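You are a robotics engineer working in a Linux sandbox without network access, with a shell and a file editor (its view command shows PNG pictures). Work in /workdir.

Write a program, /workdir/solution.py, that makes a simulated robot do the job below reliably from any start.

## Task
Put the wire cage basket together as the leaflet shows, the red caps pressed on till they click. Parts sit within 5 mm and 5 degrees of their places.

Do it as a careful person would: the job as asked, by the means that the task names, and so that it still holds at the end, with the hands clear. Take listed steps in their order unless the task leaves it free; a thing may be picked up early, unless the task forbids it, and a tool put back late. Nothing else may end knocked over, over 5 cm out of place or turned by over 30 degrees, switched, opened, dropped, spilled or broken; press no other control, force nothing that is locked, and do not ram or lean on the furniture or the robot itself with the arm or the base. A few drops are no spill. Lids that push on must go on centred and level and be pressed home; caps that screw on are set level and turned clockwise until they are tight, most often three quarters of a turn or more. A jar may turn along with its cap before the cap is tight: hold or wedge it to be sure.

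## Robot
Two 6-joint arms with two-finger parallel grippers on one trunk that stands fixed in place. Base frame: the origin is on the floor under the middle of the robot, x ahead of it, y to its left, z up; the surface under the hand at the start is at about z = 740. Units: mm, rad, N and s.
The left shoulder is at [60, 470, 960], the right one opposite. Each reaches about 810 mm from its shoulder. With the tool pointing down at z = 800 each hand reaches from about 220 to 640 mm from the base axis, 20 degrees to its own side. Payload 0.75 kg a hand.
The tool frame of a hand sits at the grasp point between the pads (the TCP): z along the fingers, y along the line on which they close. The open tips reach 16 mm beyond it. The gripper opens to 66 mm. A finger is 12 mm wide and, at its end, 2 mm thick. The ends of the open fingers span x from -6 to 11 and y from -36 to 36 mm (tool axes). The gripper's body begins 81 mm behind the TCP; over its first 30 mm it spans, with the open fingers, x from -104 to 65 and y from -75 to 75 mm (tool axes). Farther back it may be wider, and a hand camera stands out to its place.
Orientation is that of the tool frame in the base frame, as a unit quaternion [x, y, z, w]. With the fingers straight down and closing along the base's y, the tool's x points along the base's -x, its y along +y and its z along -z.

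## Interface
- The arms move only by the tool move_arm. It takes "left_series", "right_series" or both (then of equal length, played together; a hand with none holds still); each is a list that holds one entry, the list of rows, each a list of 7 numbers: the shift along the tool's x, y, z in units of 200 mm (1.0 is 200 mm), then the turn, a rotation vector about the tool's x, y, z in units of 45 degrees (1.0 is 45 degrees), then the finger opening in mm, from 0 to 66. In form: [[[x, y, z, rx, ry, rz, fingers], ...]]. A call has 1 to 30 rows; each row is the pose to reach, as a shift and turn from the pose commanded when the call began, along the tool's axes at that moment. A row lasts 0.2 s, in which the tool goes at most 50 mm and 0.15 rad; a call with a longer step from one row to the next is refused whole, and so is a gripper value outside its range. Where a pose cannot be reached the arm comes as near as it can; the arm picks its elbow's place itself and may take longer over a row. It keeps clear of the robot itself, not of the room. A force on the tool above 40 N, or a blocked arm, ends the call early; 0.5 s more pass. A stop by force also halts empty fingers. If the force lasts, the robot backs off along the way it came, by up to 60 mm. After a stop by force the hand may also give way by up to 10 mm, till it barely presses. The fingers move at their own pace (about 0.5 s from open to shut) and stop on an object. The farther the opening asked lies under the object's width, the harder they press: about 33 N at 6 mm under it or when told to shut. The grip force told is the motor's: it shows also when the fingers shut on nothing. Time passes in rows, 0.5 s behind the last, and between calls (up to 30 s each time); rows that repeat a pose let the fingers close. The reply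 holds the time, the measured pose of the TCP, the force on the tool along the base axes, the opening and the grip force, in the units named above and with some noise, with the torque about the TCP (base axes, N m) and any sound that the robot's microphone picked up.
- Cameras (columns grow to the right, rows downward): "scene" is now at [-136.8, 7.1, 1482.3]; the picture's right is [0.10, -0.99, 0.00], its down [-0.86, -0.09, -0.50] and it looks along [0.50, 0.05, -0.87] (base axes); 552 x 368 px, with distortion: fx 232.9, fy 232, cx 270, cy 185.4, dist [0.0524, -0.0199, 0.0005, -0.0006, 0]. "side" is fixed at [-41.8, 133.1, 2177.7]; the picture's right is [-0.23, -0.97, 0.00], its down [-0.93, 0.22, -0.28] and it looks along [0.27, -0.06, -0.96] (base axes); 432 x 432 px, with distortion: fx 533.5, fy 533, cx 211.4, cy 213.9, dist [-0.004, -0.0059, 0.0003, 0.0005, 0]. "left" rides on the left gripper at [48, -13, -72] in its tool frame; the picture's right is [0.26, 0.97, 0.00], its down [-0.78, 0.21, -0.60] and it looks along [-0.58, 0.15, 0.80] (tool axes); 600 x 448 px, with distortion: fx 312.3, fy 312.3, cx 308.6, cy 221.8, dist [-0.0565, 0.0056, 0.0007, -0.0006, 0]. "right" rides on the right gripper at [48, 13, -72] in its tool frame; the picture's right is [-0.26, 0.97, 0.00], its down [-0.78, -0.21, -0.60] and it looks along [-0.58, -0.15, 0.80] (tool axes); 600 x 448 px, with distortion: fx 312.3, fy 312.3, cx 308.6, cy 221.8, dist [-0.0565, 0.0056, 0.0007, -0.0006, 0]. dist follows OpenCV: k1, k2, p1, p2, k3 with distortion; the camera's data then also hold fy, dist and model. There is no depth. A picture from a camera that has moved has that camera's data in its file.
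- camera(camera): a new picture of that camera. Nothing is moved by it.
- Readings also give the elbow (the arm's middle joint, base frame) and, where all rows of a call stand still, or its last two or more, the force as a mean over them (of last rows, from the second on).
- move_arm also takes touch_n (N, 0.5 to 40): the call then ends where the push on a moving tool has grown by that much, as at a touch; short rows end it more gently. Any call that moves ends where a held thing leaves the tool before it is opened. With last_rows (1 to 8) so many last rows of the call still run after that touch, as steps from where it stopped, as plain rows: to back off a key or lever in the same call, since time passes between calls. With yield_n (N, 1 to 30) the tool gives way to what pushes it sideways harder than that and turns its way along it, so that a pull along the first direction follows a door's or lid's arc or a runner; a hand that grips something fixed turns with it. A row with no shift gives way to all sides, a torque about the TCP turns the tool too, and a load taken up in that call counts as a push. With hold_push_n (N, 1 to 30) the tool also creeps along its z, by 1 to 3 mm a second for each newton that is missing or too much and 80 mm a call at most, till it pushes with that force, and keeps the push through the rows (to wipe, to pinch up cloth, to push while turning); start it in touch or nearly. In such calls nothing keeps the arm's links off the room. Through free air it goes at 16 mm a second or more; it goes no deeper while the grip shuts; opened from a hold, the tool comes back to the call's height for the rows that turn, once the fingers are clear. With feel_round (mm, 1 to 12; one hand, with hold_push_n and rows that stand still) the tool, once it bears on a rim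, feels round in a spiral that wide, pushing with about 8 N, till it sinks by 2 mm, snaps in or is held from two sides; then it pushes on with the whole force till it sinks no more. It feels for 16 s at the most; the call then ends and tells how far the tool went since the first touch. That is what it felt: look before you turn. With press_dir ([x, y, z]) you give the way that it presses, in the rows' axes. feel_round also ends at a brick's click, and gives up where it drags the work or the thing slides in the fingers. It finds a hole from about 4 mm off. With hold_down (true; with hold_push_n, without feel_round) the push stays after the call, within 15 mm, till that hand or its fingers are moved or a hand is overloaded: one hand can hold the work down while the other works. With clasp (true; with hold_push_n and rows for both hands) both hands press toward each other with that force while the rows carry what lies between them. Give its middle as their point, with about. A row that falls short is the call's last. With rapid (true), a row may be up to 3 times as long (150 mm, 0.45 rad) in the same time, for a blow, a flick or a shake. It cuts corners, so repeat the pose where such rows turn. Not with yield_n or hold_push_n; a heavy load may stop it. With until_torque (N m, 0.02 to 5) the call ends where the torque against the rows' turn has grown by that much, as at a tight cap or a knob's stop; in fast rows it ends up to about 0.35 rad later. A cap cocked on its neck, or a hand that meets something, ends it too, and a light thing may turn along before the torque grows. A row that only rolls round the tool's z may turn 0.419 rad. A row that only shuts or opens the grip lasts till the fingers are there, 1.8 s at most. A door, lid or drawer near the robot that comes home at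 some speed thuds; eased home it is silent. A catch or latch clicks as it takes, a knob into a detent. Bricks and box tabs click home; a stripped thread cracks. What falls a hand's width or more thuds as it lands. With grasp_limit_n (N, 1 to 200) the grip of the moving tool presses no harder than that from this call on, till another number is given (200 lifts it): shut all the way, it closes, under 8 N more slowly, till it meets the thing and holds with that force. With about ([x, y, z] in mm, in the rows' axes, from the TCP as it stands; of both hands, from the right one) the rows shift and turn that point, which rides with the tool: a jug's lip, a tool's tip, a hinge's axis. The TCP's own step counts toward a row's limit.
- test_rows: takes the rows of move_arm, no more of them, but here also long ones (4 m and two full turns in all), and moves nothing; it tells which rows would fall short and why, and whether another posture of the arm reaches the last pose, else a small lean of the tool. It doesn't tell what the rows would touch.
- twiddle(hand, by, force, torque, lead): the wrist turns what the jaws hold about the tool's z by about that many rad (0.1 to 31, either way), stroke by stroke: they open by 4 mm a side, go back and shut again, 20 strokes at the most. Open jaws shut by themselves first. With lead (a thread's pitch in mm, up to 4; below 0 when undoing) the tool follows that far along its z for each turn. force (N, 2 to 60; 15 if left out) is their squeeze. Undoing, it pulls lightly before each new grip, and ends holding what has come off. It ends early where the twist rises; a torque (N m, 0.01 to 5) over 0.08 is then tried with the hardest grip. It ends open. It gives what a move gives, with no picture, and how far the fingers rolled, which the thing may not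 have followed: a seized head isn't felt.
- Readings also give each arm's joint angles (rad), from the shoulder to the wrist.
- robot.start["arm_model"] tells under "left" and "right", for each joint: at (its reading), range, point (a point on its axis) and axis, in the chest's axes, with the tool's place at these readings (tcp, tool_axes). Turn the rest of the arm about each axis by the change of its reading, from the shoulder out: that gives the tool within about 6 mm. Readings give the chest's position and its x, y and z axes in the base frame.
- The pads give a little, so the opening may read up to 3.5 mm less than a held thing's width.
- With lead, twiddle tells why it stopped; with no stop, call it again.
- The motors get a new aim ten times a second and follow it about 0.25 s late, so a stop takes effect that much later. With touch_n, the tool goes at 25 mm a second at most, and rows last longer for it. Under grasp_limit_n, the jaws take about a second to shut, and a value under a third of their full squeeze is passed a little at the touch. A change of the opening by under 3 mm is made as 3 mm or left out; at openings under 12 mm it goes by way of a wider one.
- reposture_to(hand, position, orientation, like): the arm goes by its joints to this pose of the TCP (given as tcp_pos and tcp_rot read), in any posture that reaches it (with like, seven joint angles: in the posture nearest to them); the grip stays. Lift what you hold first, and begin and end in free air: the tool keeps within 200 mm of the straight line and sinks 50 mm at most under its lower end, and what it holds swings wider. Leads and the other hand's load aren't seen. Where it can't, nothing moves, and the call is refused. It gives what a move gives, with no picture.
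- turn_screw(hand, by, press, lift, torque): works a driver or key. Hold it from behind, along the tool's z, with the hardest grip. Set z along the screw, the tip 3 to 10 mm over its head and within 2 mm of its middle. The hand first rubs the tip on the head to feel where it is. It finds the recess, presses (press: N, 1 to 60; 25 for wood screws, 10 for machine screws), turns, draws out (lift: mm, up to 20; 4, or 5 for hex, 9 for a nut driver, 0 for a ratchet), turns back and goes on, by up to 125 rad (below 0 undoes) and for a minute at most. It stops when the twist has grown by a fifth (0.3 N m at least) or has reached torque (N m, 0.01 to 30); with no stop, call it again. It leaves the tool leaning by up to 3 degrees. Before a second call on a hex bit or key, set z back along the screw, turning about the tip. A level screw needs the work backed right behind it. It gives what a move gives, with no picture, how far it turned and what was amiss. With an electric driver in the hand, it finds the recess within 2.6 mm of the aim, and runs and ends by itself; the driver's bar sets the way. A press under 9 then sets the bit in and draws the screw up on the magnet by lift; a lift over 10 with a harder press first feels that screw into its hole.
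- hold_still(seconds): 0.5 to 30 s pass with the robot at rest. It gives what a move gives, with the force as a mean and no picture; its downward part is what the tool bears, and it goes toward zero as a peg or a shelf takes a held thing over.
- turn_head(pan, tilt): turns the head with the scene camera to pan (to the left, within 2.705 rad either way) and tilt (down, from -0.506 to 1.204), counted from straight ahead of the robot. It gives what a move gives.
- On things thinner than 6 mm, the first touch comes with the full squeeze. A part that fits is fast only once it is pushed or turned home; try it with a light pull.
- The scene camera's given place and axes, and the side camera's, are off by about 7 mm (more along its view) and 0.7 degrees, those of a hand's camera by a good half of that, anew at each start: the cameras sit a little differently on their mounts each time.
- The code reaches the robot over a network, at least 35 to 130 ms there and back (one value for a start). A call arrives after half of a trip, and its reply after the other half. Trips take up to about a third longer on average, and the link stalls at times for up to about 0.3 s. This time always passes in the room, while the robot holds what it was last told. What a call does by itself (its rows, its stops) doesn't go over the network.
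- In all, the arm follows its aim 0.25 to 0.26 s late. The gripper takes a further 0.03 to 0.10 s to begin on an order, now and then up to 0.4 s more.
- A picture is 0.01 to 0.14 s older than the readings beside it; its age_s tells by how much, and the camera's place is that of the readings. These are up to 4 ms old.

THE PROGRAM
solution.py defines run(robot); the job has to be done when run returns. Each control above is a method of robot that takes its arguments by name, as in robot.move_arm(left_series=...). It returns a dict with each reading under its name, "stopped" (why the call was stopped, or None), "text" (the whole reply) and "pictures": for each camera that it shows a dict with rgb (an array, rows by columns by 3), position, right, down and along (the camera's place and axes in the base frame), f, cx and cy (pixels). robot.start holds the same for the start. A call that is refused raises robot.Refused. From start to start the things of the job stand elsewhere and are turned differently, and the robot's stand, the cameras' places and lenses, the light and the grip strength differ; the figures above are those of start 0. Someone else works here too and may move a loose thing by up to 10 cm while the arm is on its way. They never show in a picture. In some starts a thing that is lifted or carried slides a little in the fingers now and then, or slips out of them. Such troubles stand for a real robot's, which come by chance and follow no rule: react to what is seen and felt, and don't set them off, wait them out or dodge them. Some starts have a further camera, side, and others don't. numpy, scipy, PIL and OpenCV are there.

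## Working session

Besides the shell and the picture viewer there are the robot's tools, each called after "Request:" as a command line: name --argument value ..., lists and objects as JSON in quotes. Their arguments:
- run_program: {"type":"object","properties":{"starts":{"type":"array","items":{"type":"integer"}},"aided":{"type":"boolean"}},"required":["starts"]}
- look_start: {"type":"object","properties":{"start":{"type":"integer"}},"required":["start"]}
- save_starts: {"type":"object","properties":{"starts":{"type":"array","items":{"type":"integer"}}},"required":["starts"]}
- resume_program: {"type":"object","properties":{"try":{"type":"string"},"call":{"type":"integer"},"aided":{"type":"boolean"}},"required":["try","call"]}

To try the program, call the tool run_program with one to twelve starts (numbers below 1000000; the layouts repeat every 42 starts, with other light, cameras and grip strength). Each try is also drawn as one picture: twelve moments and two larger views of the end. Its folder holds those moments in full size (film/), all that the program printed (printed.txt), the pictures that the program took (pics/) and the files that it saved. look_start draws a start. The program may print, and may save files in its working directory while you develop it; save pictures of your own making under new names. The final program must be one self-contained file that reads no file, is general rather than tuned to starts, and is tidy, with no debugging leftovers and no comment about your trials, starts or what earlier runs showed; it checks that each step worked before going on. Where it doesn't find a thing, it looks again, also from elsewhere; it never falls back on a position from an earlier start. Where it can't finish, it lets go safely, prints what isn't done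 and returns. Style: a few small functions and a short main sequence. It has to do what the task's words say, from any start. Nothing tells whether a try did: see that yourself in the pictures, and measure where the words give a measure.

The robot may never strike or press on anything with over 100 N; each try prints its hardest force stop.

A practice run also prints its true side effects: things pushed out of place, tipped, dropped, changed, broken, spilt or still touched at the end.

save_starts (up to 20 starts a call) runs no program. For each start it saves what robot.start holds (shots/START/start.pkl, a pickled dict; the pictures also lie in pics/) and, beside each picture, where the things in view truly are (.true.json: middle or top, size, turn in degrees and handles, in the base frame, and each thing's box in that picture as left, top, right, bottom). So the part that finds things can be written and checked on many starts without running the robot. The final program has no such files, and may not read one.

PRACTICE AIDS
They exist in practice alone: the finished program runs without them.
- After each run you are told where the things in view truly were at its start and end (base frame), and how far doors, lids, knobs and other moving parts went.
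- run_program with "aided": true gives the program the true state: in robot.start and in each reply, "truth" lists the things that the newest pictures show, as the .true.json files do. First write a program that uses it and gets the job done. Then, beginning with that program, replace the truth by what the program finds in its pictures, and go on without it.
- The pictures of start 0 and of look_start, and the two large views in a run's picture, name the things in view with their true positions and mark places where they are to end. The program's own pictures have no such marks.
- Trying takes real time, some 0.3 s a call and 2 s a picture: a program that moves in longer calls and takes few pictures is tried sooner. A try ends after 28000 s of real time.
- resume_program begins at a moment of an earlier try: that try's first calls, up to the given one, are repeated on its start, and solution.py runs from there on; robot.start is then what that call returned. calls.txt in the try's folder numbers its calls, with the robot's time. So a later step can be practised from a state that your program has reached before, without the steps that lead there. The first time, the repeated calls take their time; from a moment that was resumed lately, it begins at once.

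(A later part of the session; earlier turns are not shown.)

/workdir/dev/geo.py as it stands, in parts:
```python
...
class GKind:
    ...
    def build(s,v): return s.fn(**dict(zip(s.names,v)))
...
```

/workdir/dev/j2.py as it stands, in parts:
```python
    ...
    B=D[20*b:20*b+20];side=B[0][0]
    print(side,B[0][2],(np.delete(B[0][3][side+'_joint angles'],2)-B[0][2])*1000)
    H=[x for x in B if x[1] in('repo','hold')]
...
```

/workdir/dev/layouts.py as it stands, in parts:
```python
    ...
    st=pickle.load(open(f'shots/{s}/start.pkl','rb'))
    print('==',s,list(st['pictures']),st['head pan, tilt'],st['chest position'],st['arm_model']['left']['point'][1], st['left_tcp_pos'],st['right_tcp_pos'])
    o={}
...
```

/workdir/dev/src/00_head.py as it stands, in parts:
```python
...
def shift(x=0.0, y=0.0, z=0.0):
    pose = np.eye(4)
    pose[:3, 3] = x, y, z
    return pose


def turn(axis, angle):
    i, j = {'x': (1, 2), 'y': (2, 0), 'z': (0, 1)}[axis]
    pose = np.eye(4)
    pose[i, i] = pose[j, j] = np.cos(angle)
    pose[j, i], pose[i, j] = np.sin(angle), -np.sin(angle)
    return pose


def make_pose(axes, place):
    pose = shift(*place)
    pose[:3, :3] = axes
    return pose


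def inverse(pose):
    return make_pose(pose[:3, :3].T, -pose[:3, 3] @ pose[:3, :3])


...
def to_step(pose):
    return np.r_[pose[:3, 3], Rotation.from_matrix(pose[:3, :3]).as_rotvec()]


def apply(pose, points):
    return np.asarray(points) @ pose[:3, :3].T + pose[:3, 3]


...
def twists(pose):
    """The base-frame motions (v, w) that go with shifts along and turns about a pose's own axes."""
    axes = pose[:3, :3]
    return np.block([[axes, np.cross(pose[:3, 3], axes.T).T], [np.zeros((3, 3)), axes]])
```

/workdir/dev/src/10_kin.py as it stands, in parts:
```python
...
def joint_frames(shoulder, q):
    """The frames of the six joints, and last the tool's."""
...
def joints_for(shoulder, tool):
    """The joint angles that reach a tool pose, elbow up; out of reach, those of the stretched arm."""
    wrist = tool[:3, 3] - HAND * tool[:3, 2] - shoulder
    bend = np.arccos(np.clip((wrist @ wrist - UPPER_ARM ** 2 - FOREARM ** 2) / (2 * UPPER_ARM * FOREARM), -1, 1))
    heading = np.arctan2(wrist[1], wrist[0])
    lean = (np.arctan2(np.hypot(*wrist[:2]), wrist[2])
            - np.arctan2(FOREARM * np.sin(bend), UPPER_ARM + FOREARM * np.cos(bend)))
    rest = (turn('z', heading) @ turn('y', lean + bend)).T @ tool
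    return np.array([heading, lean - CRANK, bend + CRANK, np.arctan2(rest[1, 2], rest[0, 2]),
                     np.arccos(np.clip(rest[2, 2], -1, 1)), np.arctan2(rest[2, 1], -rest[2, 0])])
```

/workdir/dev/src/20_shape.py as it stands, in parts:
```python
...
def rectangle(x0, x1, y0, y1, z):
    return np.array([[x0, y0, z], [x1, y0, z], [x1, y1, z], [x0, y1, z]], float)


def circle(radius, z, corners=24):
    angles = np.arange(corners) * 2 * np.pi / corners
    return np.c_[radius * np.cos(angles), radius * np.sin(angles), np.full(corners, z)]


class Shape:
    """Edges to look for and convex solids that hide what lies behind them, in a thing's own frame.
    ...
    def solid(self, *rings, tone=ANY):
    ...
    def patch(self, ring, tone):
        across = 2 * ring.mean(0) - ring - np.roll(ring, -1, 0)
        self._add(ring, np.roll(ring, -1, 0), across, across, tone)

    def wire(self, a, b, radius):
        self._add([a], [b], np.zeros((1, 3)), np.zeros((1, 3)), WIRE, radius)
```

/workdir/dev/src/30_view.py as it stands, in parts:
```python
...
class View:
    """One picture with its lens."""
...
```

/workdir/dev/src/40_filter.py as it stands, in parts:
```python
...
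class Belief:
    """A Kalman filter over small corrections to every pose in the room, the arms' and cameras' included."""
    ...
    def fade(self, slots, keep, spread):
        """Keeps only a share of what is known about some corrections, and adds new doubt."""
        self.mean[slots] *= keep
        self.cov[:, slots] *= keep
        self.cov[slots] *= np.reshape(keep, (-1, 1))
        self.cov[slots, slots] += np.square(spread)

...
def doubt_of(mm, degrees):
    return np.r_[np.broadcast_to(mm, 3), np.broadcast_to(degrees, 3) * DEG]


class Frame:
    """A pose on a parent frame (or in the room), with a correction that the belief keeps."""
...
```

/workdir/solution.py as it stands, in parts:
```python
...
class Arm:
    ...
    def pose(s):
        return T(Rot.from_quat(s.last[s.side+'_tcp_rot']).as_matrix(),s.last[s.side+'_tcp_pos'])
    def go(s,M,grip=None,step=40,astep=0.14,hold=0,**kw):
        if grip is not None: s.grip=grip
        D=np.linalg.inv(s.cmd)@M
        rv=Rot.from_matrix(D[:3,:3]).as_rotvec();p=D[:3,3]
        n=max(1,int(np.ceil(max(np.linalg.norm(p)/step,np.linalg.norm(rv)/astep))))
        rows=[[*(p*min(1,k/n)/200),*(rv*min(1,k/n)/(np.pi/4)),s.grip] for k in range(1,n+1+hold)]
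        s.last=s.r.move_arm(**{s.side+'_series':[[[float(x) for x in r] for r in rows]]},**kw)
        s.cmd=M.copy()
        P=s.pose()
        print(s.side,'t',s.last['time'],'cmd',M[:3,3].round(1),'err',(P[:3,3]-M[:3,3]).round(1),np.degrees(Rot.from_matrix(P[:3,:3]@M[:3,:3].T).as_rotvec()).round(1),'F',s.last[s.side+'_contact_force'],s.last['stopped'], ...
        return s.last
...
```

View /workdir/pics/m.png

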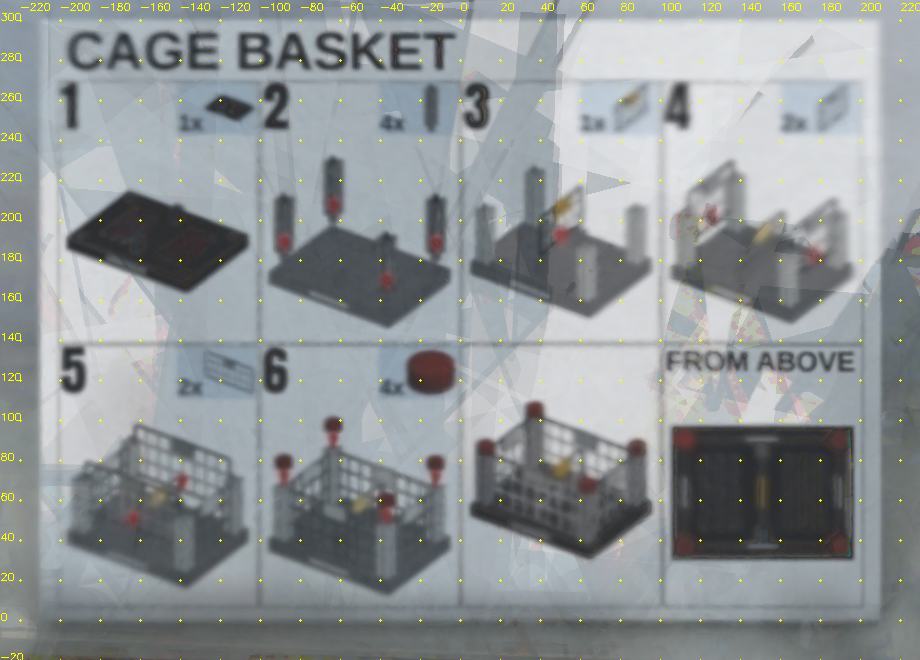

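```bash
cd /workdir; df -h . | tail -1
cd dev/src
cat > 25_things.py <<'E'

DECK_TOP, CLIP_TOP, TENON, POST_TOP, STUD_TOP, CAP_TOP = 32.0, 68.0, 22.0, 147.0, 155.0, 18.0
SOCKET_X, SOCKET_Y = 128.0, 88.0
CORNERS = list(itertools.product((-1, 1), repeat=2))
PAD = shift(2.5, 0, 7)   # the middle of the pads in the tool frame


class Kind:
    """A sort of thing: its shapes from near and far, and its bulk as boxes (x0, x1, y0, y1, z0, z1)."""

    def __init__(self, name, near, bulk, far=None, width=0, twins=2, grasps=()):
        self.name, self.near, self.far, self.width, self.grasps = name, near, far or near, width, grasps
        self.bulk = np.reshape(bulk, (-1, 3, 2)).astype(float)
        self.middle = self.bulk[0].mean(1)
        self.twins = [turn('z', 2 * np.pi * k / twins) for k in range(twins)]
        self.points = box_points(self.bulk[0], 14)

    def shape_from(self, mm_per_pixel):
        return self.near if mm_per_pixel < 1.7 else self.far


def box_points(box, spacing):
    """Points all over the surface of a box."""
    box = np.reshape(box, (3, 2))
    grid = np.array(list(itertools.product(*(np.linspace(a, b, int((b - a) / spacing) + 2) for a, b in box))))
    return grid[np.any(grid[:, :, None] == box, axis=(1, 2))]


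def grasp_at(point, yaw, tilt, roll=0):
    """The tool's pose on a part: the pads at a point, leaning by tilt about the line on which they close."""
    return shift(*point) @ turn('z', yaw * DEG) @ turn('x', roll * DEG) @ turn('y', np.pi - tilt * DEG) @ inverse(PAD)


def deck_kind():
    shape = Shape().box(-150, 150, -110, 110, 0, DECK_TOP, BLACK)
    for sx, sy in CORNERS:
        shape.patch(rectangle(-8.2, 8.2, -8.2, 8.2, DECK_TOP) + [sx * SOCKET_X, sy * SOCKET_Y, 0], DARKER)
        cheek = ((3.5, DECK_TOP), (3.5, 59), (7.3, CLIP_TOP))
        shape.solid(*(rectangle(x, 8.3, 59, 81, z) * [sx, sy, 1] for x, z in cheek), tone=DARKER)
    for x in (-95, -70, -45, 45, 70, 95):
        shape.patch(rectangle(x - 5.7, x + 5.7, -59.9, 59.9, DECK_TOP + 0.8), LIGHTER)
    return Kind('deck', shape, [(-150, 150, -110, 110, 0, DECK_TOP), (-9, 9, 59, 81, 0, CLIP_TOP), (-9, 9, -81, -59, 0, CLIP_TOP)])


def post_kind():
    near = Shape().box(-6, 6, -6, 6, TENON, POST_TOP).box(-6.5, 6.5, -6.5, 6.5, 0, TENON + 1)
    near.solid(circle(3.8, POST_TOP, 8), circle(3.8, STUD_TOP, 8), tone=None)
    for sx, sy in CORNERS:
        near.solid(*(rectangle(w, 14, w, 14, z) * [sx, sy, 1] for w, z in ((3.65, TENON), (3.65, 140), (6.1, POST_TOP))))
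    far = Shape().box(-14, 14, -14, 14, TENON, POST_TOP).box(-6.5, 6.5, -6.5, 6.5, 0, TENON + 1)
    grasps = [(grasp_at((0, 0, 125), yaw, tilt), (abs(tilt - 10) / 30) ** 2)
              for yaw in range(0, 360, 90) for tilt in range(-60, 81, 10)]
    return Kind('post', near, (-14, 14, -14, 14, 0, STUD_TOP), far, 28, 4, grasps)


def panel_kind(name, length, height, cells):
    shape, end, top = Shape().box(-26, 26, -3, 3, height - 31, height), length / 2 - 2.5, height - 2.5
    for k, x in enumerate(np.linspace(-end, end, cells + 1)):
        shape.wire((x, 0, 9), (x, 0, height - 9), 1.5 if k % cells else 2.5)
    for k, z in enumerate(np.linspace(2.5, top, 4)):
        shape.wire((6 - end, 0, z), (end - 6, 0, z), 1.5 if k % 3 else 2.5)
    grasps = [(grasp_at((0, 0, height - 17), yaw, tilt), (tilt / 30) ** 2) for yaw in (0, 180) for tilt in range(-40, 61, 5)]
    return Kind(name, shape, (-length / 2, length / 2, -3, 3, 0, height), None, 6, 2, grasps)


def cap_kind():
    shape = Shape().solid(circle(17.4, 0), circle(17.4, 16.3), tone=RED)
    grasps = [(grasp_at((0, 0, 12), yaw, tilt), (tilt / 30) ** 2) for yaw in range(0, 360, 15) for tilt in range(-20, 61, 10)]
    return Kind('cap', shape, (-17, 17, -17, 17, 0, CAP_TOP), None, 35, 24, grasps)


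def leaflet_kind():
    shape, sheet = Shape(), shift(0, 0, 5.5) @ turn('x', 60 * DEG)
    shape.patch(apply(sheet, rectangle(-210, 210, 0, 300, 0)), ANY)
    shape.patch(apply(sheet, rectangle(106, 197, 31, 97, 0)), BLACK)
    shape.patch(apply(sheet, [(-197, 187, 0), (-166, 215, 0), (-105, 191, 0), (-138, 164, 0)]), BLACK)
    return Kind('leaflet', shape, [(-215, 215, z * 0.57 - 5, 195, 0, z + 55) for z in range(0, 260, 54)])


def finger_shape(width, outline=False):
    """The fingers at an opening: with the edges that the hand's camera sees, or as a screen only."""
    shape, tip = Shape(), np.array([[-2.5, 0, 16.5], [7.55, 0, 16.55], [7.55, 1.55, 16.55], [-2.5, 1.55, 16.5]])
    root = ([[-26.1, 6.55, -49.5], [18.6, 1.55, -19.5], [14.55, 17.85, -19.5], [-20.2, 19.95, -49.5]] if outline
            else [[-31, 6.5, -62], [19, 1.5, -20], [21, 32, -50], [-31, 30, -62]])
    knuckle = ((11, -31), (22, -36), (26, -43), (28, -52), (25, -80), (11, -80))
    for side in (-1, 1):
        def placed(ring):
            return (np.array(ring) + [0, width / 2, 0]) * [1, side, 1]
        shape.solid(placed(tip), placed(root), tone=BLACK if outline else None)
        shape.edges = np.r_[shape.edges[:-8], shape.edges[-4:]]
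        shape.solid(*(placed([(x, y, z) for x, z in knuckle]) for y in (4, 29)), tone=None)
    return shape


DECK, POST, CAP, LEAFLET = deck_kind(), post_kind(), cap_kind(), leaflet_kind()
DIVIDER = panel_kind('divider', 156, 96, 5)
SHORT, LONG = panel_kind('short panel', 162, 123, 5), panel_kind('long panel', 242, 123, 8)
STAND = Kind('post stand', Shape().box(-62, 62, -66, 66, 0, 30, DARKER), (-62, 62, -66, 66, 0, 30))
RACK_SLOTS = list(zip((DIVIDER, SHORT, SHORT, LONG, LONG), range(-130, 131, 65)))
RACK_CLIPS = [(x - 12, x + 12, y - 9, y + 9, 0, 50) for kind, y in RACK_SLOTS for x in kind.bulk[0, 0] * 0.94]
RACK = Kind('panel rack', Shape().box(-127, 127, -145, 145, 0, 12, DARKER), [(-127, 127, -145, 145, 0, 12)] + RACK_CLIPS)
for clip in RACK_CLIPS:
    RACK.near.box(*clip, tone=None)

E
cat > 50_arm.py <<'E'

# ---------------------------------------------------------------- the arms

OPEN = 66.0
SAG = np.array([0, 0.018, 0.007, 0, 0.004, 0])                     # a joint rests so far beyond its command
FRICTION = np.array([0.002, 0.010, 0.008, 0.003, 0.005, 0.003])    # and so far short of it in the way it last went
HAND_BULK = np.reshape([(-30, 30, -75, 75, -125, -75), (-104, 65, -30, 30, -150, -81), (30, 65, -30, 30, -90, -60),
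                        (-40, 40, -45, 45, -230, -125)], (-1, 3, 2))
LINK_BULK = ((1, (-60, 40, -45, 45, 0, UPPER_ARM + 20)), (2, (-30, 30, -45, 45, -20, FOREARM + 20)))


class Trouble(Exception):
    """A step did not go as planned."""


class Arm:
    """One arm: where it truly is, given its readings, and how to bring it somewhere."""

    def __init__(self, room, side):
        self.room, self.side, self.belief = room, side, room.belief
        self.shoulder = np.add(room.robot.start['arm_model'][side]['point'][1], np.round(room.robot.start['chest position']))
        self.base = Frame(self.belief, None, shift(*self.shoulder), doubt_of(5, 0.3))
        self.offsets = self.belief.add(np.array([0.7, 0.7, 0.7, 1.6, 1.6, 3]) * DEG)
        self.play = self.belief.add(np.full(6, 0.09 * DEG))
        tool = self.tool_in(room.robot.start)
        self.q = self.aim = joints_for(self.shoulder, tool)
        self.way = np.zeros(6)
        self.opening = self.width = OPEN
        self.lens = View(room.robot.start['pictures'][side])
        self.camera = Frame(self.belief, self, inverse(tool) @ self.lens.told, doubt_of((3.5, 3.5, 6), 0.4))
        self.load = None

    def tool_in(self, reply):
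        angles = np.delete(reply[self.side + '_joint angles'], 2) * (1 if self.side == 'right' else np.array([-1, 1, 1, -1, 1, -1]))
        axes = Rotation.from_quat(reply[self.side + '_tcp_rot']).as_matrix() + joint_frames(self.shoulder, angles)[-1][:3, :3]
        return make_pose(Rotation.from_matrix(axes / 2).as_matrix(), reply[self.side + '_tcp_pos'])

    def read(self, tool):
        q = joints_for(self.shoulder, tool)
        keep = np.exp(-abs(q - self.q) / 0.15)
        self.belief.fade(self.play, keep, 0.09 * DEG * np.sqrt(1 - keep ** 2))
        self.q = q

    def frames(self, q):
        """The true frames of the joints and the tool at given readings."""
        base = self.base.pose
        return [base @ frame for frame in joint_frames((0, 0, 0), q + self.belief.mean[self.offsets] + self.belief.mean[self.play])]

    def joints_to(self, pose):
        """The readings at which the tool truly has a pose."""
        return joints_for(0, inverse(self.base.pose) @ pose) - self.belief.mean[self.offsets] - self.belief.mean[self.play]

    @property
    def pose(self):
        return self.frames(self.q)[-1]

    def locate(self):
        frames, motion = self.frames(self.q), self.base.locate()[1]
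        axes = np.array([twists(frame)[:, 3 + 'xyz'.index(axis)] for frame, axis in zip(frames, JOINT_AXES)]).T
        motion[:, self.offsets] = motion[:, self.play] = axes
        return frames[-1], motion

    def send(self, aims, opening=None, **options):
        """Commands a series of joint angles, one a row."""
        self.opening = self.opening if opening is None else opening
        for first in range(0, len(aims), 30):
            start, chunk = inverse(joint_frames(self.shoulder, self.aim)[-1]), aims[first:first + 30]
            rows = [[*(to_step(start @ joint_frames(self.shoulder, q)[-1]) / doubt_of(200, 45)).tolist(), float(self.opening)]
                    for q in chunk]
            for q in chunk:
                self.way, self.aim = np.where(abs(q - self.aim) > 5e-4, np.sign(q - self.aim), self.way), q
            reply = self.room.take(self.room.robot.move_arm(**{self.side + '_series': [rows]}, **options))
            if reply['stopped'] or 'out of reach' in reply['text']:
                self.aim = self.q - SAG
                raise Trouble(f"the {self.side} arm was stopped: {reply['stopped'] or 'out of reach'}")
        return reply

    def rows_along(self, corners, pace):
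        """Joint angles, row by row, from the present command through some corners; slow at both ends."""
        fine = np.concatenate([np.linspace(a, b, 12) for a, b in zip([self.aim, *corners], corners)])
        tools = [joint_frames(self.shoulder, q)[-1] for q in fine]
        steps = [np.linalg.norm(to_step(inverse(a) @ b).reshape(2, 3), axis=1) / (42, 0.125) for a, b in zip(tools, tools[1:])]
        time = np.r_[0, np.cumsum(np.maximum(np.max(steps, axis=1), abs(np.diff(fine, axis=0)).max(1) / 0.25))] / pace
        speed = np.r_[0.5, np.ones(max(0, int(np.ceil(time[-1] - 1.4)))), 0.6, 0.3] if time[-1] > 0.5 else np.ones(1)
        return list(np.array([np.interp(np.cumsum(speed) / speed.sum() * time[-1], time, angle) for angle in fine.T]).T)

    def follow(self, corners, opening=None, pace=1.0, rest=0):
        """Goes through some joint angles, allowing for sag and friction."""
        lead = FRICTION * np.tanh(np.diff([self.q, *corners], axis=0) / 0.02) - SAG
        rows = self.rows_along(corners + lead, pace)
        return self.send(rows + rows[-1:] * rest, opening)

    def nudge(self, pose, opening=None, rest=1):
        """One short step to a true pose, leading each joint by as much as it has been seen to need."""
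        goal = self.joints_to(pose)
        error, lead = goal - self.q, self.aim - self.q
        back = (error * self.way < 0) * np.clip(abs(error) / 0.003 - 0.3, 0, 1)
        lead = lead + back * (0.7 * FRICTION * np.sign(error) - SAG - lead)
        rows = self.rows_along([goal + np.clip(lead, -SAG - 3.5 * FRICTION, -SAG + 3.5 * FRICTION)], 0.3)
        return self.send(rows + rows[-1:] * rest, opening)

    def grip(self, opening):
        return self.send([self.aim] * 2, opening)

E
cd ..
cat > build.py <<'E'
import sys,glob,re
mode=sys.argv[1];extra=sys.argv[2:]
s=''.join(open(f).read() for f in sorted(glob.glob('/workdir/dev/src/*.py')))
if mode=='final':
    s=''.join(l for l in s.splitlines(True) if not l.rstrip().endswith('# DEV')).rstrip()+'\n'
else:
    for f in extra: s+='\n'+open(f).read()
    s+='\n'+open('/workdir/dev/hooks.py').read()
compile(s,'solution.py','exec')
open('/workdir/solution.py','w').write(s);print(len(s.splitlines()),'lines')
E
cat > hooks.py <<'E'
import pickle,time,traceback
np.set_printoptions(suppress=True,linewidth=200,precision=1)
_S={'t':0,'n':0,'log':None,'truth':[],'pic':0}
def note(*a):
    print(f"[{_S['n']} {_S['t']:.0f}s]",*[f'{x:.2f}' if isinstance(x,float) else x for x in a],file=_S['log'],flush=True)
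class _Tap:
    def __init__(s,r): s.r=r;s.start=r.start;s.Refused=r.Refused;s.f=open('replies.pkl','wb');pickle.dump(r.start,s.f)
    def __getattr__(s,name):
        def call(**kw):
            try: r=getattr(s.r,name)(**kw)
            except s.Refused as e:
                note('REFUSED',name,e);pickle.dump((name,kw,str(e)),s.f);raise
            _S['n']+=1;_S['t']=r.get('time',_S['t'])
            if 'truth' in r: _S['truth']=r['truth']['things'] if isinstance(r['truth'],dict) else r['truth']
            d=dict(r);d['pictures']={c:{**p,'rgb':cv2.imencode('.png',p['rgb'],[cv2.IMWRITE_PNG_COMPRESSION,1])[1]} for c,p in r.get('pictures',{}).items()}
            pickle.dump((name,kw,d),s.f);s.f.flush()
            extra=[l for l in r['text'].split('\n') if l.split(':')[0] not in s.start and 'joints allow' not in l and 'mean force' not in l and l!='taken']
            if extra: note('!!',name,extra)
            return r
        return call
def true_of(thing):
    c=apply(thing.pose,thing.kind.middle);key=thing.kind.name.split()[0]
    key={'post':'corner post' if thing.kind is POST else 'stand','panel':'rack'}.get(key,key)
    T=[t for t in _S['truth'] if key in t['name']]
    if not T: return ''
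    t=min(T,key=lambda t:np.linalg.norm(t['centre']-c));return f"est-true {c-t['centre']} yaw {t['yaw']} tilt {t['tilt']}"
_run=run
def run(robot):
    _S['log']=open('log.txt','w');t0=time.time();c0=time.process_time()
    try: _run(_Tap(robot))
    except Exception:
        note(traceback.format_exc());print(traceback.format_exc()[-600:])
    note('END wall',time.time()-t0,'cpu',time.process_time()-c0)
E
cat > ex5.py <<'E'
class Room0:
    def __init__(s,robot):
        s.robot=robot;s.belief=Belief();s.arms=[Arm(s,'left'),Arm(s,'right')]
    def take(s,r):
        for a in s.arms: a.read(a.tool_in(r));a.width=r[a.side+'_grip_width']
        return r
def run(robot):
    import os;note(os.cpu_count(),os.getcwd(),os.environ.get('OMP_NUM_THREADS'),os.uname().nodename)
    room=Room0(robot);L,R=room.arms
    park=np.array([0.0,-0.4,1.6,0,0.5,0])
    for a in room.arms:
        M=a.pose.copy();M[2,3]=max(M[2,3],1030);M[:2,3]+=(a.shoulder[:2]-M[:2,3])*0.1
        a.follow([a.joints_to(M),park],rest=2);robot.camera(camera=a.side);a.grip(24);robot.camera(camera=a.side);a.grip(66)
    robot.turn_head(pan=0,tilt=0.85);robot.camera(camera='scene')
    for P in (grasp_at((350,-130,960),0,10),grasp_at((560,-110,960),0,30),grasp_at((380,130,960),90,40),grasp_at((400,-330,960),-60,0)):
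        R.follow([R.joints_to(shift(z=70)@P),R.joints_to(shift(z=30)@P)],rest=2)
        note('q',R.q*57.3)
        note('arrive',to_step(inverse(shift(*P[:3,3]+[0,0,30]))@R.pose@inverse(make_pose(P[:3,:3],(0,0,0))))/doubt_of(1,1))
        for x,y,z in ((0,0,26),(0,0,22),(3,-2,18),(3,-2,14),(3,-2,10),(3,-2,10),(2,-1,6),(2,-1,-4),(2,-1,-14),(2,-1,0),(2,-1,14)):
            G=shift(x,y,z)@P;R.nudge(G)
            E=R.pose@inverse(G)
            note((x,y,z),'tcp',R.pose[:3,3]-G[:3,3],'tip',apply(E,G[:3,3]-[0,0,130])-(G[:3,3]-[0,0,130]),'qerr',(R.q-R.joints_to(G))*1000,'lead',(R.aim-R.q+SAG)*1000)
    R.follow([R.joints_to(grasp_at((380,-60,1000),0,0))])
    L.follow([L.joints_to(grasp_at((380,140,1100),-90,65))],rest=2);robot.camera(camera='left')
    R.follow([R.joints_to(grasp_at((380,-60,1000),90,0))],rest=2);robot.camera(camera='left')
    R.follow([R.joints_to(grasp_at((380,-60,1000),-90,0))],6,rest=2);robot.camera(camera='left')
E
python3 build.py dev ex5.py
```

```text
/dev/vda        252G  1.8G   80G   3% /
641 lines
```

Request:
run_program --starts '[2,17]' --aided true

```text
start 2: the program ran to its end; ended at 104 s after 67 calls; force stops 0; side effects: none; picture: runs/008_start2/film.png
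truly, at the start (base frame, mm): basket deck middle [508.0, -69.0, 774.0], turned 167.0 degrees; corner post middle [561.0, -254.0, 825.0], turned -85.0 degrees; corner post middle [568.0, -326.0, 825.0], turned -85.0 degrees; corner post middle [482.0, -261.0, 825.0], turned -85.0 degrees; corner post middle [488.0, -333.0, 825.0], turned -85.0 degrees; long wire panel middle [648.0, 296.0, 813.0], turned -96.0 degrees; long wire panel middle [583.0, 303.0, 813.0], turned -96.0 degrees; short wire panel middle [519.0, 310.0, 813.0], turned -96.0 degrees; short wire panel middle [454.0, 317.0, 813.0], turned -96.0 degrees; low wire divider middle [389.0, 324.0, 800.0], turned -96.0 degrees; post cap middle [382.0, -341.0, 749.0], turned -62.0 degrees; post cap middle [650.0, -321.0, 749.0], turned -173.0 degrees; post cap middle [496.0, -439.0, 749.0], turned -154.0 degrees; post cap middle [746.0, -360.0, 749.0], turned 66.0 degrees; panel rack middle [518.0, 310.0, 765.0], turned -96.0 degrees
truly, at the end (base frame, mm): basket deck middle [508.0, -69.0, 774.0], turned 167.0 degrees; corner post middle [561.0, -254.0, 825.0], turned -85.0 degrees; corner post middle [568.0, -326.0, 825.0], turned -85.0 degrees; corner post middle [482.0, -261.0, 825.0], turned -85.0 degrees; corner post middle [488.0, -333.0, 825.0], turned -85.0 degrees; long wire panel middle [648.0, 296.0, 813.0], turned -96.0 degrees; long wire panel middle [583.0, 303.0, 813.0], turned -96.0 degrees; short wire panel middle [519.0, 310.0, 813.0], turned -96.0 degrees; short wire panel middle [454.0, 317.0, 813.0], turned -96.0 degrees; low wire divider middle [389.0, 324.0, 800.0], turned -96.0 degrees; post cap middle [382.0, -341.0, 749.0], turned -62.0 degrees; post cap middle [650.0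, -321.0, 749.0], turned -173.0 degrees; post cap middle [496.0, -439.0, 749.0], turned -154.0 degrees; post cap middle [746.0, -360.0, 749.0], turned 66.0 degrees; post stand middle [525.0, -293.0, 755.0], turned -85.0 degrees; panel rack middle [518.0, 310.0, 765.0], turned -96.0 degrees

start 17: the program ran to its end; ended at 107 s after 67 calls; force stops 0; side effects: none; picture: runs/008_start17/film.png
truly, at the start (base frame, mm): basket deck middle [521.0, 122.0, 774.0], turned -89.0 degrees; corner post middle [688.0, -152.0, 825.0], turned -83.0 degrees; corner post middle [697.0, -224.0, 825.0], turned -83.0 degrees; corner post middle [609.0, -162.0, 825.0], turned -83.0 degrees; corner post middle [618.0, -234.0, 825.0], turned -83.0 degrees; long wire panel middle [645.0, 466.0, 813.0], turned -84.0 degrees; long wire panel middle [581.0, 459.0, 813.0], turned -84.0 degrees; short wire panel middle [516.0, 452.0, 813.0], turned -84.0 degrees; short wire panel middle [451.0, 445.0, 813.0], turned -84.0 degrees; low wire divider middle [387.0, 438.0, 800.0], turned -84.0 degrees; post cap middle [365.0, 146.0, 749.0], turned -28.0 degrees; post cap middle [406.0, -169.0, 749.0], turned 11.0 degrees; post cap middle [366.0, 49.0, 749.0], turned -146.0 degrees; post cap middle [481.0, -174.0, 749.0], turned -38.0 degrees; panel rack middle [515.0, 452.0, 765.0], turned -84.0 degrees; post stand middle [653.0, -193.0, 755.0], turned -83.0 degrees
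truly, at the end (base frame, mm): basket deck middle [521.0, 122.0, 774.0], turned -89.0 degrees; corner post middle [688.0, -152.0, 825.0], turned -83.0 degrees; corner post middle [697.0, -224.0, 825.0], turned -83.0 degrees; corner post middle [609.0, -162.0, 825.0], turned -83.0 degrees; corner post middle [618.0, -234.0, 825.0], turned -83.0 degrees; long wire panel middle [645.0, 466.0, 813.0], turned -84.0 degrees; long wire panel middle [581.0, 459.0, 813.0], turned -84.0 degrees; short wire panel middle [516.0, 452.0, 813.0], turned -84.0 degrees; short wire panel middle [451.0, 445.0, 813.0], turned -84.0 degrees; low wire divider middle [387.0, 438.0, 800.0], turned -84.0 degrees; post cap middle [365.0, 146.0, 749.0], turned -28.0 degrees; post cap middle [406.0, -169.0, 749.0], turned 11.0 degrees; post cap middle [366.0, 49.0, 749.0], turned -146.0 degrees; post cap middle [481.0, -174.0, 749.0], turned -38.0 degrees; post stand middle [653.0, -193.0, 755.0], turned -83.0 degrees
truly, parts that move: light switch rocker turns from -7 (shut) to 7 (open) degrees: 7 at the start, 7 to 7 on the way, 7 at the end
```

```bash
cd /workdir; hostname; cat runs/008_start2/log.txt | cut -d']' -f2- | tr -s ' '
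```

```text
 2 /workdir/runs/008_start2 1 vm
 q [53.3 13.5 84.7 -9.1 75.5 54.9]
 arrive [ 0.8 0.8 1.4 -0.2 -1. 0.3]
 (0, 0, 26) tcp [ 3.2 -2.1 -1.1] tip [ 4.4 -3.8 -1.1] qerr [ -1.6 5. -2.1 -16. 2.4 3.8] lead [-4.9 2.1 9.8 18.1 -2.4 -6. ]
 (0, 0, 22) tcp [ 2.2 -0.7 -0.8] tip [ 2.9 -1.5 -0.8] qerr [-1. 4. -2.2 -8.8 -0.4 0.7] lead [-2.4 -7.5 12. 19.3 -2.1 -6.7]
 (3, -2, 18) tcp [-0.9 0.2 -0.4] tip [-0.3 -0.6 -0.4] qerr [ 5.6 -0.1 2.3 -8.5 0.2 4.5] lead [ -7. -7.3 9.7 19. -2.3 -11.2]
 (3, -2, 14) tcp [ 1.2 -1.7 0.2] tip [ 2. -2.3 0.2] qerr [-1. -2.8 4.3 -8.1 -2.5 -1.9] lead [-6. 3.8 5.4 18.6 0.2 -8.6]
 (3, -2, 10) tcp [ 1.1 -1.9 1.6] tip [ 1.9 -2.1 1.6] qerr [-1.4 -4.8 2.4 -7.3 0.8 7.3] lead [-4.4 8.7 2.9 17.8 -0.5 -5.8]
 (3, -2, 10) tcp [ 2.2 -2.1 0.1] tip [ 3.4 -2.8 0.1] qerr [ -1.7 -1.5 3.1 -12. -2.3 6.9] lead [-2.7 10.1 -4.5 14.1 1.7 -9. ]
 (2, -1, 6) tcp [ 1.6 -1.9 -0.5] tip [ 2.7 -3.7 -0.5] qerr [ 1.3 1.8 0.3 -15.7 3.2 -0.5] lead [-4. 8.3 5.3 17.8 -1.5 -8.5]
 (2, -1, -4) tcp [ 2.6 -0.6 1.3] tip [ 4. -1.5 1.3] qerr [ 0.5 2. -5.9 -14. 3.3 6.4] lead [-4.2 6.3 11.2 16.1 -4.8 -4.3]
 (2, -1, -14) tcp [ 2.5 -1.7 0.2] tip [ 4.1 -2.5 0.2] qerr [ -0.5 -1.1 2.7 -15.2 -3.9 4.8] lead [-3.7 7.5 8.5 17.3 -0.9 -8.6]
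 (2, -1, 0) tcp [ 3.2 -2. -5.8] tip [ 4.2 -3.7 -5.8] qerr [ -2.1 9.8 6.7 -15.5 -10.2 5.7] lead [ -1.5 -16.8 -12.3 17.6 13.7 -7.8]
 (2, -1, 14) tcp [ 0.7 -1. 1.1] tip [ 1.9 -1.5 1.1] qerr [ 1.9 -3.6 2.6 -10.4 -1.2 4.5] lead [ -3.4 -13.2 -14.9 20.9 14.9 -12.3]
 q [ 42.3 39.8 48.3 -21.8 70.4 45.3]
 arrive [ 0. -0.5 -7.1 -0.9 -0.3 0.2]
 (0, 0, 26) tcp [ 0. -0.5 -2.9] tip [ 0.9 -2.6 -2.9] qerr [ 4. 1.8 8.7 -16.7 -4.3 1.8] lead [ -5.4 -12.5 -14.3 18.8 7.8 -5.4]
 (0, 0, 22) tcp [ 1.7 -0.6 0.2] tip [ 3. -1.2 0.2] qerr [ 0.6 1.9 -0.7 -11.9 -3.7 5. ] lead [ -6. -14.4 -13.5 22.4 11.5 -3.9]
 (3, -2, 18) tcp [ 1.2 -1.1 3.2] tip [ 2.3 -1.3 3.2] qerr [-0.4 -1.7 -4.9 -7.7 2.9 3.4] lead [-5.7 -2.3 -8.7 18.2 8.6 -5.5]
 (3, -2, 14) tcp [ 1.2 -1.3 5. ] tip [ 2.1 -1.5 5. ] qerr [ -0.9 -1.6 -11.4 -5.8 9.5 -0.2] lead [-4.8 -0.7 2.8 16.3 -0.9 -3. ]
 (3, -2, 10) tcp [ 1.7 -2.5 0.4] tip [ 2.8 -3.7 0.4] qerr [ -1.7 -1.8 4.7 -12. -3.3 -0.9] lead [-3.1 1.2 -1.9 14.1 2.4 -2.1]
 (3, -2, 10) tcp [ 1.9 -2.7 2.5] tip [ 3.1 -4. 2.5] qerr [ -1.5 -1.4 -2.7 -13.2 3.8 -0.7] lead [-0.3 2.5 -2.9 15.3 -0.5 -1.4]
 (2, -1, 6) tcp [ 1.9 -1. 2.7] tip [ 3.7 -1.7 2.7] qerr [ 0.3 -2. -0.8 -13.5 -3.4 1.5] lead [-0.6 4.5 6.4 15.6 -0.1 -2.9]
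 (2, -1, -4) tcp [ 1.8 -1. 3.5] tip [ 3.1 -2.5 3.5] qerr [ 0.6 2.1 -12.2 -12.1 9. -7. ] lead [-1.2 2.5 18.6 14.2 -9.1 4.1]
 (2, -1, -14) tcp [ 0.9 -2.2 0.1] tip [ 1.8 -3.8 0.1] qerr [ -0.2 -1.6 4.9 -13.1 -0.6 -2.4] lead [-1. 4.1 13.7 15.2 -8.4 6.5]
 (2, -1, 0) tcp [ 1.6 -1.8 1. ] tip [ 2.5 -3.6 1. ] qerr [ -0.1 3.4 -7.2 -12.8 7.3 -4.2] lead [-0.9 -5.2 1.6 14.9 -3.8 2.1]
 (2, -1, 14) tcp [ 0.9 -1.2 -5.9] tip [ 1.4 -2.5 -5.9] qerr [ 0.7 3.8 14.2 -13.1 -12.1 8.1] lead [ -1.6 -9. -12.7 23.6 8.3 -5.9]
 q [ 56.1 51.6 31.7 22.4 64.8 -38.1]
 arrive [ -0.3 0.5 -18.8 -1.4 -0.6 0.2]
 (0, 0, 26) tcp [ 1.9 -1.4 -12.6] tip [ 2.3 -4.1 -12.5] qerr [ -0.1 8.4 17.4 -11.9 -9.1 -5.8] lead [ -6.1 -22. -23. 22.4 12.6 7.9]
 (0, 0, 22) tcp [ 2.6 -1. 1.8] tip [ 4. -1.5 1.8] qerr [ -1.8 4.2 -15.7 -11. 8.9 0.8] lead [ -4.3 -26.2 -7.3 21.5 3.7 7.1]
 (3, -2, 18) tcp [1. 0.3 0. ] tip [ 2.4 -0.3 0. ] qerr [ 3.2 0.2 -2.3 -16.3 -3.7 8.8] lead [ -7.5 -26.3 -5.1 26.8 7.4 -1.7]
 (3, -2, 14) tcp [ 3.5 -2. 0.3] tip [ 4.8 -3. 0.3] qerr [ -2.3 -0.3 -3.7 -15.8 2.3 6. ] lead [ -4.7 -26.1 -1.3 26.3 5.1 -7.7]
 (3, -2, 10) tcp [ 3.2 -1.3 -2.1] tip [ 5.2 -2.1 -2.1] qerr [ -1.8 0.6 3.3 -12.1 -5.7 -7.1] lead [ -0.1 -26.7 -4.6 22.6 10.8 -0.6]
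 (3, -2, 10) tcp [ 2.2 -1.5 -1.9] tip [ 3.7 -2.2 -1.9] qerr [-1.6 -2. 7.7 -8.6 -5.2 -8.6] lead [ 1.5 -24.7 -13.1 19.1 8.7 10.7]
 (2, -1, 6) tcp [ 0.5 -2.4 -4.6] tip [ 0.5 -4.3 -4.6] qerr [-0.7 -1.4 11.9 -8.5 1. 1. ] lead [ 2.2 -14.7 -6.3 19. 7.7 9.5]
 (2, -1, -4) tcp [ 1.5 -0.1 5. ] tip [ 3.5 -0.6 5. ] qerr [ 1.1 2.5 -23. -16.7 14.7 4.1] lead [ 1.1 -13.9 16.7 27.2 -7. -6.2]
 (2, -1, -14) tcp [ 0.7 -1.5 -8.4] tip [ 1.8 -3.4 -8.4] qerr [ 0.6 4.5 13.5 -9.5 -8.1 -10.7] lead [ 0.4 -12.7 3.3 20. 1.1 4.5]
 (2, -1, 0) tcp [ 0.9 -1. -2.8] tip [ 2.2 -2.4 -2.8] qerr [ 1. 2.2 0.6 -12.8 1.4 -2.1] lead [ -0.5 -11.8 -6.2 18.4 2.1 4.2]
 (2, -1, 14) tcp [ 0.3 -0.8 5.4] tip [ 2.3 -0.6 5.4] qerr [ 0.8 -9.2 0. -8.2 1.7 -6.1] lead [-1.4 -2.7 -6.2 18.7 0.5 10.4]
 q [22.2 2. 99.4 -0.7 77.7 82.2]
 arrive [ 0.1 -1.4 1.8 -0.3 -1.1 0.1]
 (0, 0, 26) tcp [ 0.5 -0.9 -1. ] tip [ 1. -2.3 -1. ] qerr [ 3.3 1.1 2.1 -11.6 -2.9 5.6] lead [-5.2 18.4 -3.5 22.1 10.4 -9.6]
 (0, 0, 22) tcp [ 1.2 -0.7 1. ] tip [ 1.4 -2.2 1. ] qerr [ 3. 3.5 -7.8 -11.4 7. 5.3] lead [ -8.2 14.9 4.3 21.9 3.4 -14.9]
 (3, -2, 18) tcp [ 1.9 -1.4 1.4] tip [ 2.4 -2.4 1.4] qerr [-0.7 2. -7.3 -9. 4.1 0.2] lead [ -6.3 13. 11.5 19.5 -0.6 -10.7]
 (3, -2, 14) tcp [ 0.9 -1.9 -0.1] tip [ 1.5 -2.9 -0.1] qerr [-1. -0.7 1.3 -9. -2.3 0.5] lead [ -5.3 13.7 10.2 19.5 1.6 -11. ]
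 (3, -2, 10) tcp [ 0.2 -2. 0.7] tip [ 0.9 -2.8 0.7] qerr [-1.2 -3.9 2.6 -8. -1.4 0.4] lead [ -4.1 17.6 7.6 18.5 3. -10.9]
 (3, -2, 10) tcp [ 0.3 -2.2 -0.1] tip [ 0.6 -3.1 -0.1] qerr [-1.8 -2. 2.9 -7.9 -1.2 -0.2] lead [ -2.3 19.6 -2.8 18.4 4.3 -10.3]
 (2, -1, 6) tcp [ 2.6 -1. 0.5] tip [ 3.3 -1.5 0.5] qerr [-2.1 3.4 -6.1 -5.8 -1.1 5.8] lead [-0.2 16.1 11.7 16.3 -2.4 -4.4]
 (2, -1, -4) tcp [ 0.2 -0.8 0.7] tip [ 1.1 -1.3 0.7] qerr [ 0.6 -3.9 2.6 -5.8 -3.5 7.8] lead [-0.8 20. 9.1 16.3 1. -9.9]
 (2, -1, -14) tcp [ 0.1 -0.8 -1.7] tip [ 0.3 -1.5 -1.7] qerr [ 0.5 2. 3.4 -5.5 -4.4 2. ] lead [ -1.4 18. 5.7 16. 5.4 -11.9]
 (2, -1, 0) tcp [ 1.3 -0.1 1.4] tip [ 2.6 -0.7 1.4] qerr [ 2.2 -2.2 -2. -7.6 -3.2 -0.4] lead [ -3.6 -4.8 -3.6 18.1 6.7 -10.1]
 (2, -1, 14) tcp [ 0.3 -0.8 -0.4] tip [ 0.2 -1.8 -0.4] qerr [ 1.3 1.9 -1. -7. 1.9 -1.6] lead [-4. -6.7 -2.6 17.5 4.7 -8.5]
 END wall 107.44 cpu 0.54bash: hostname: command not found
```

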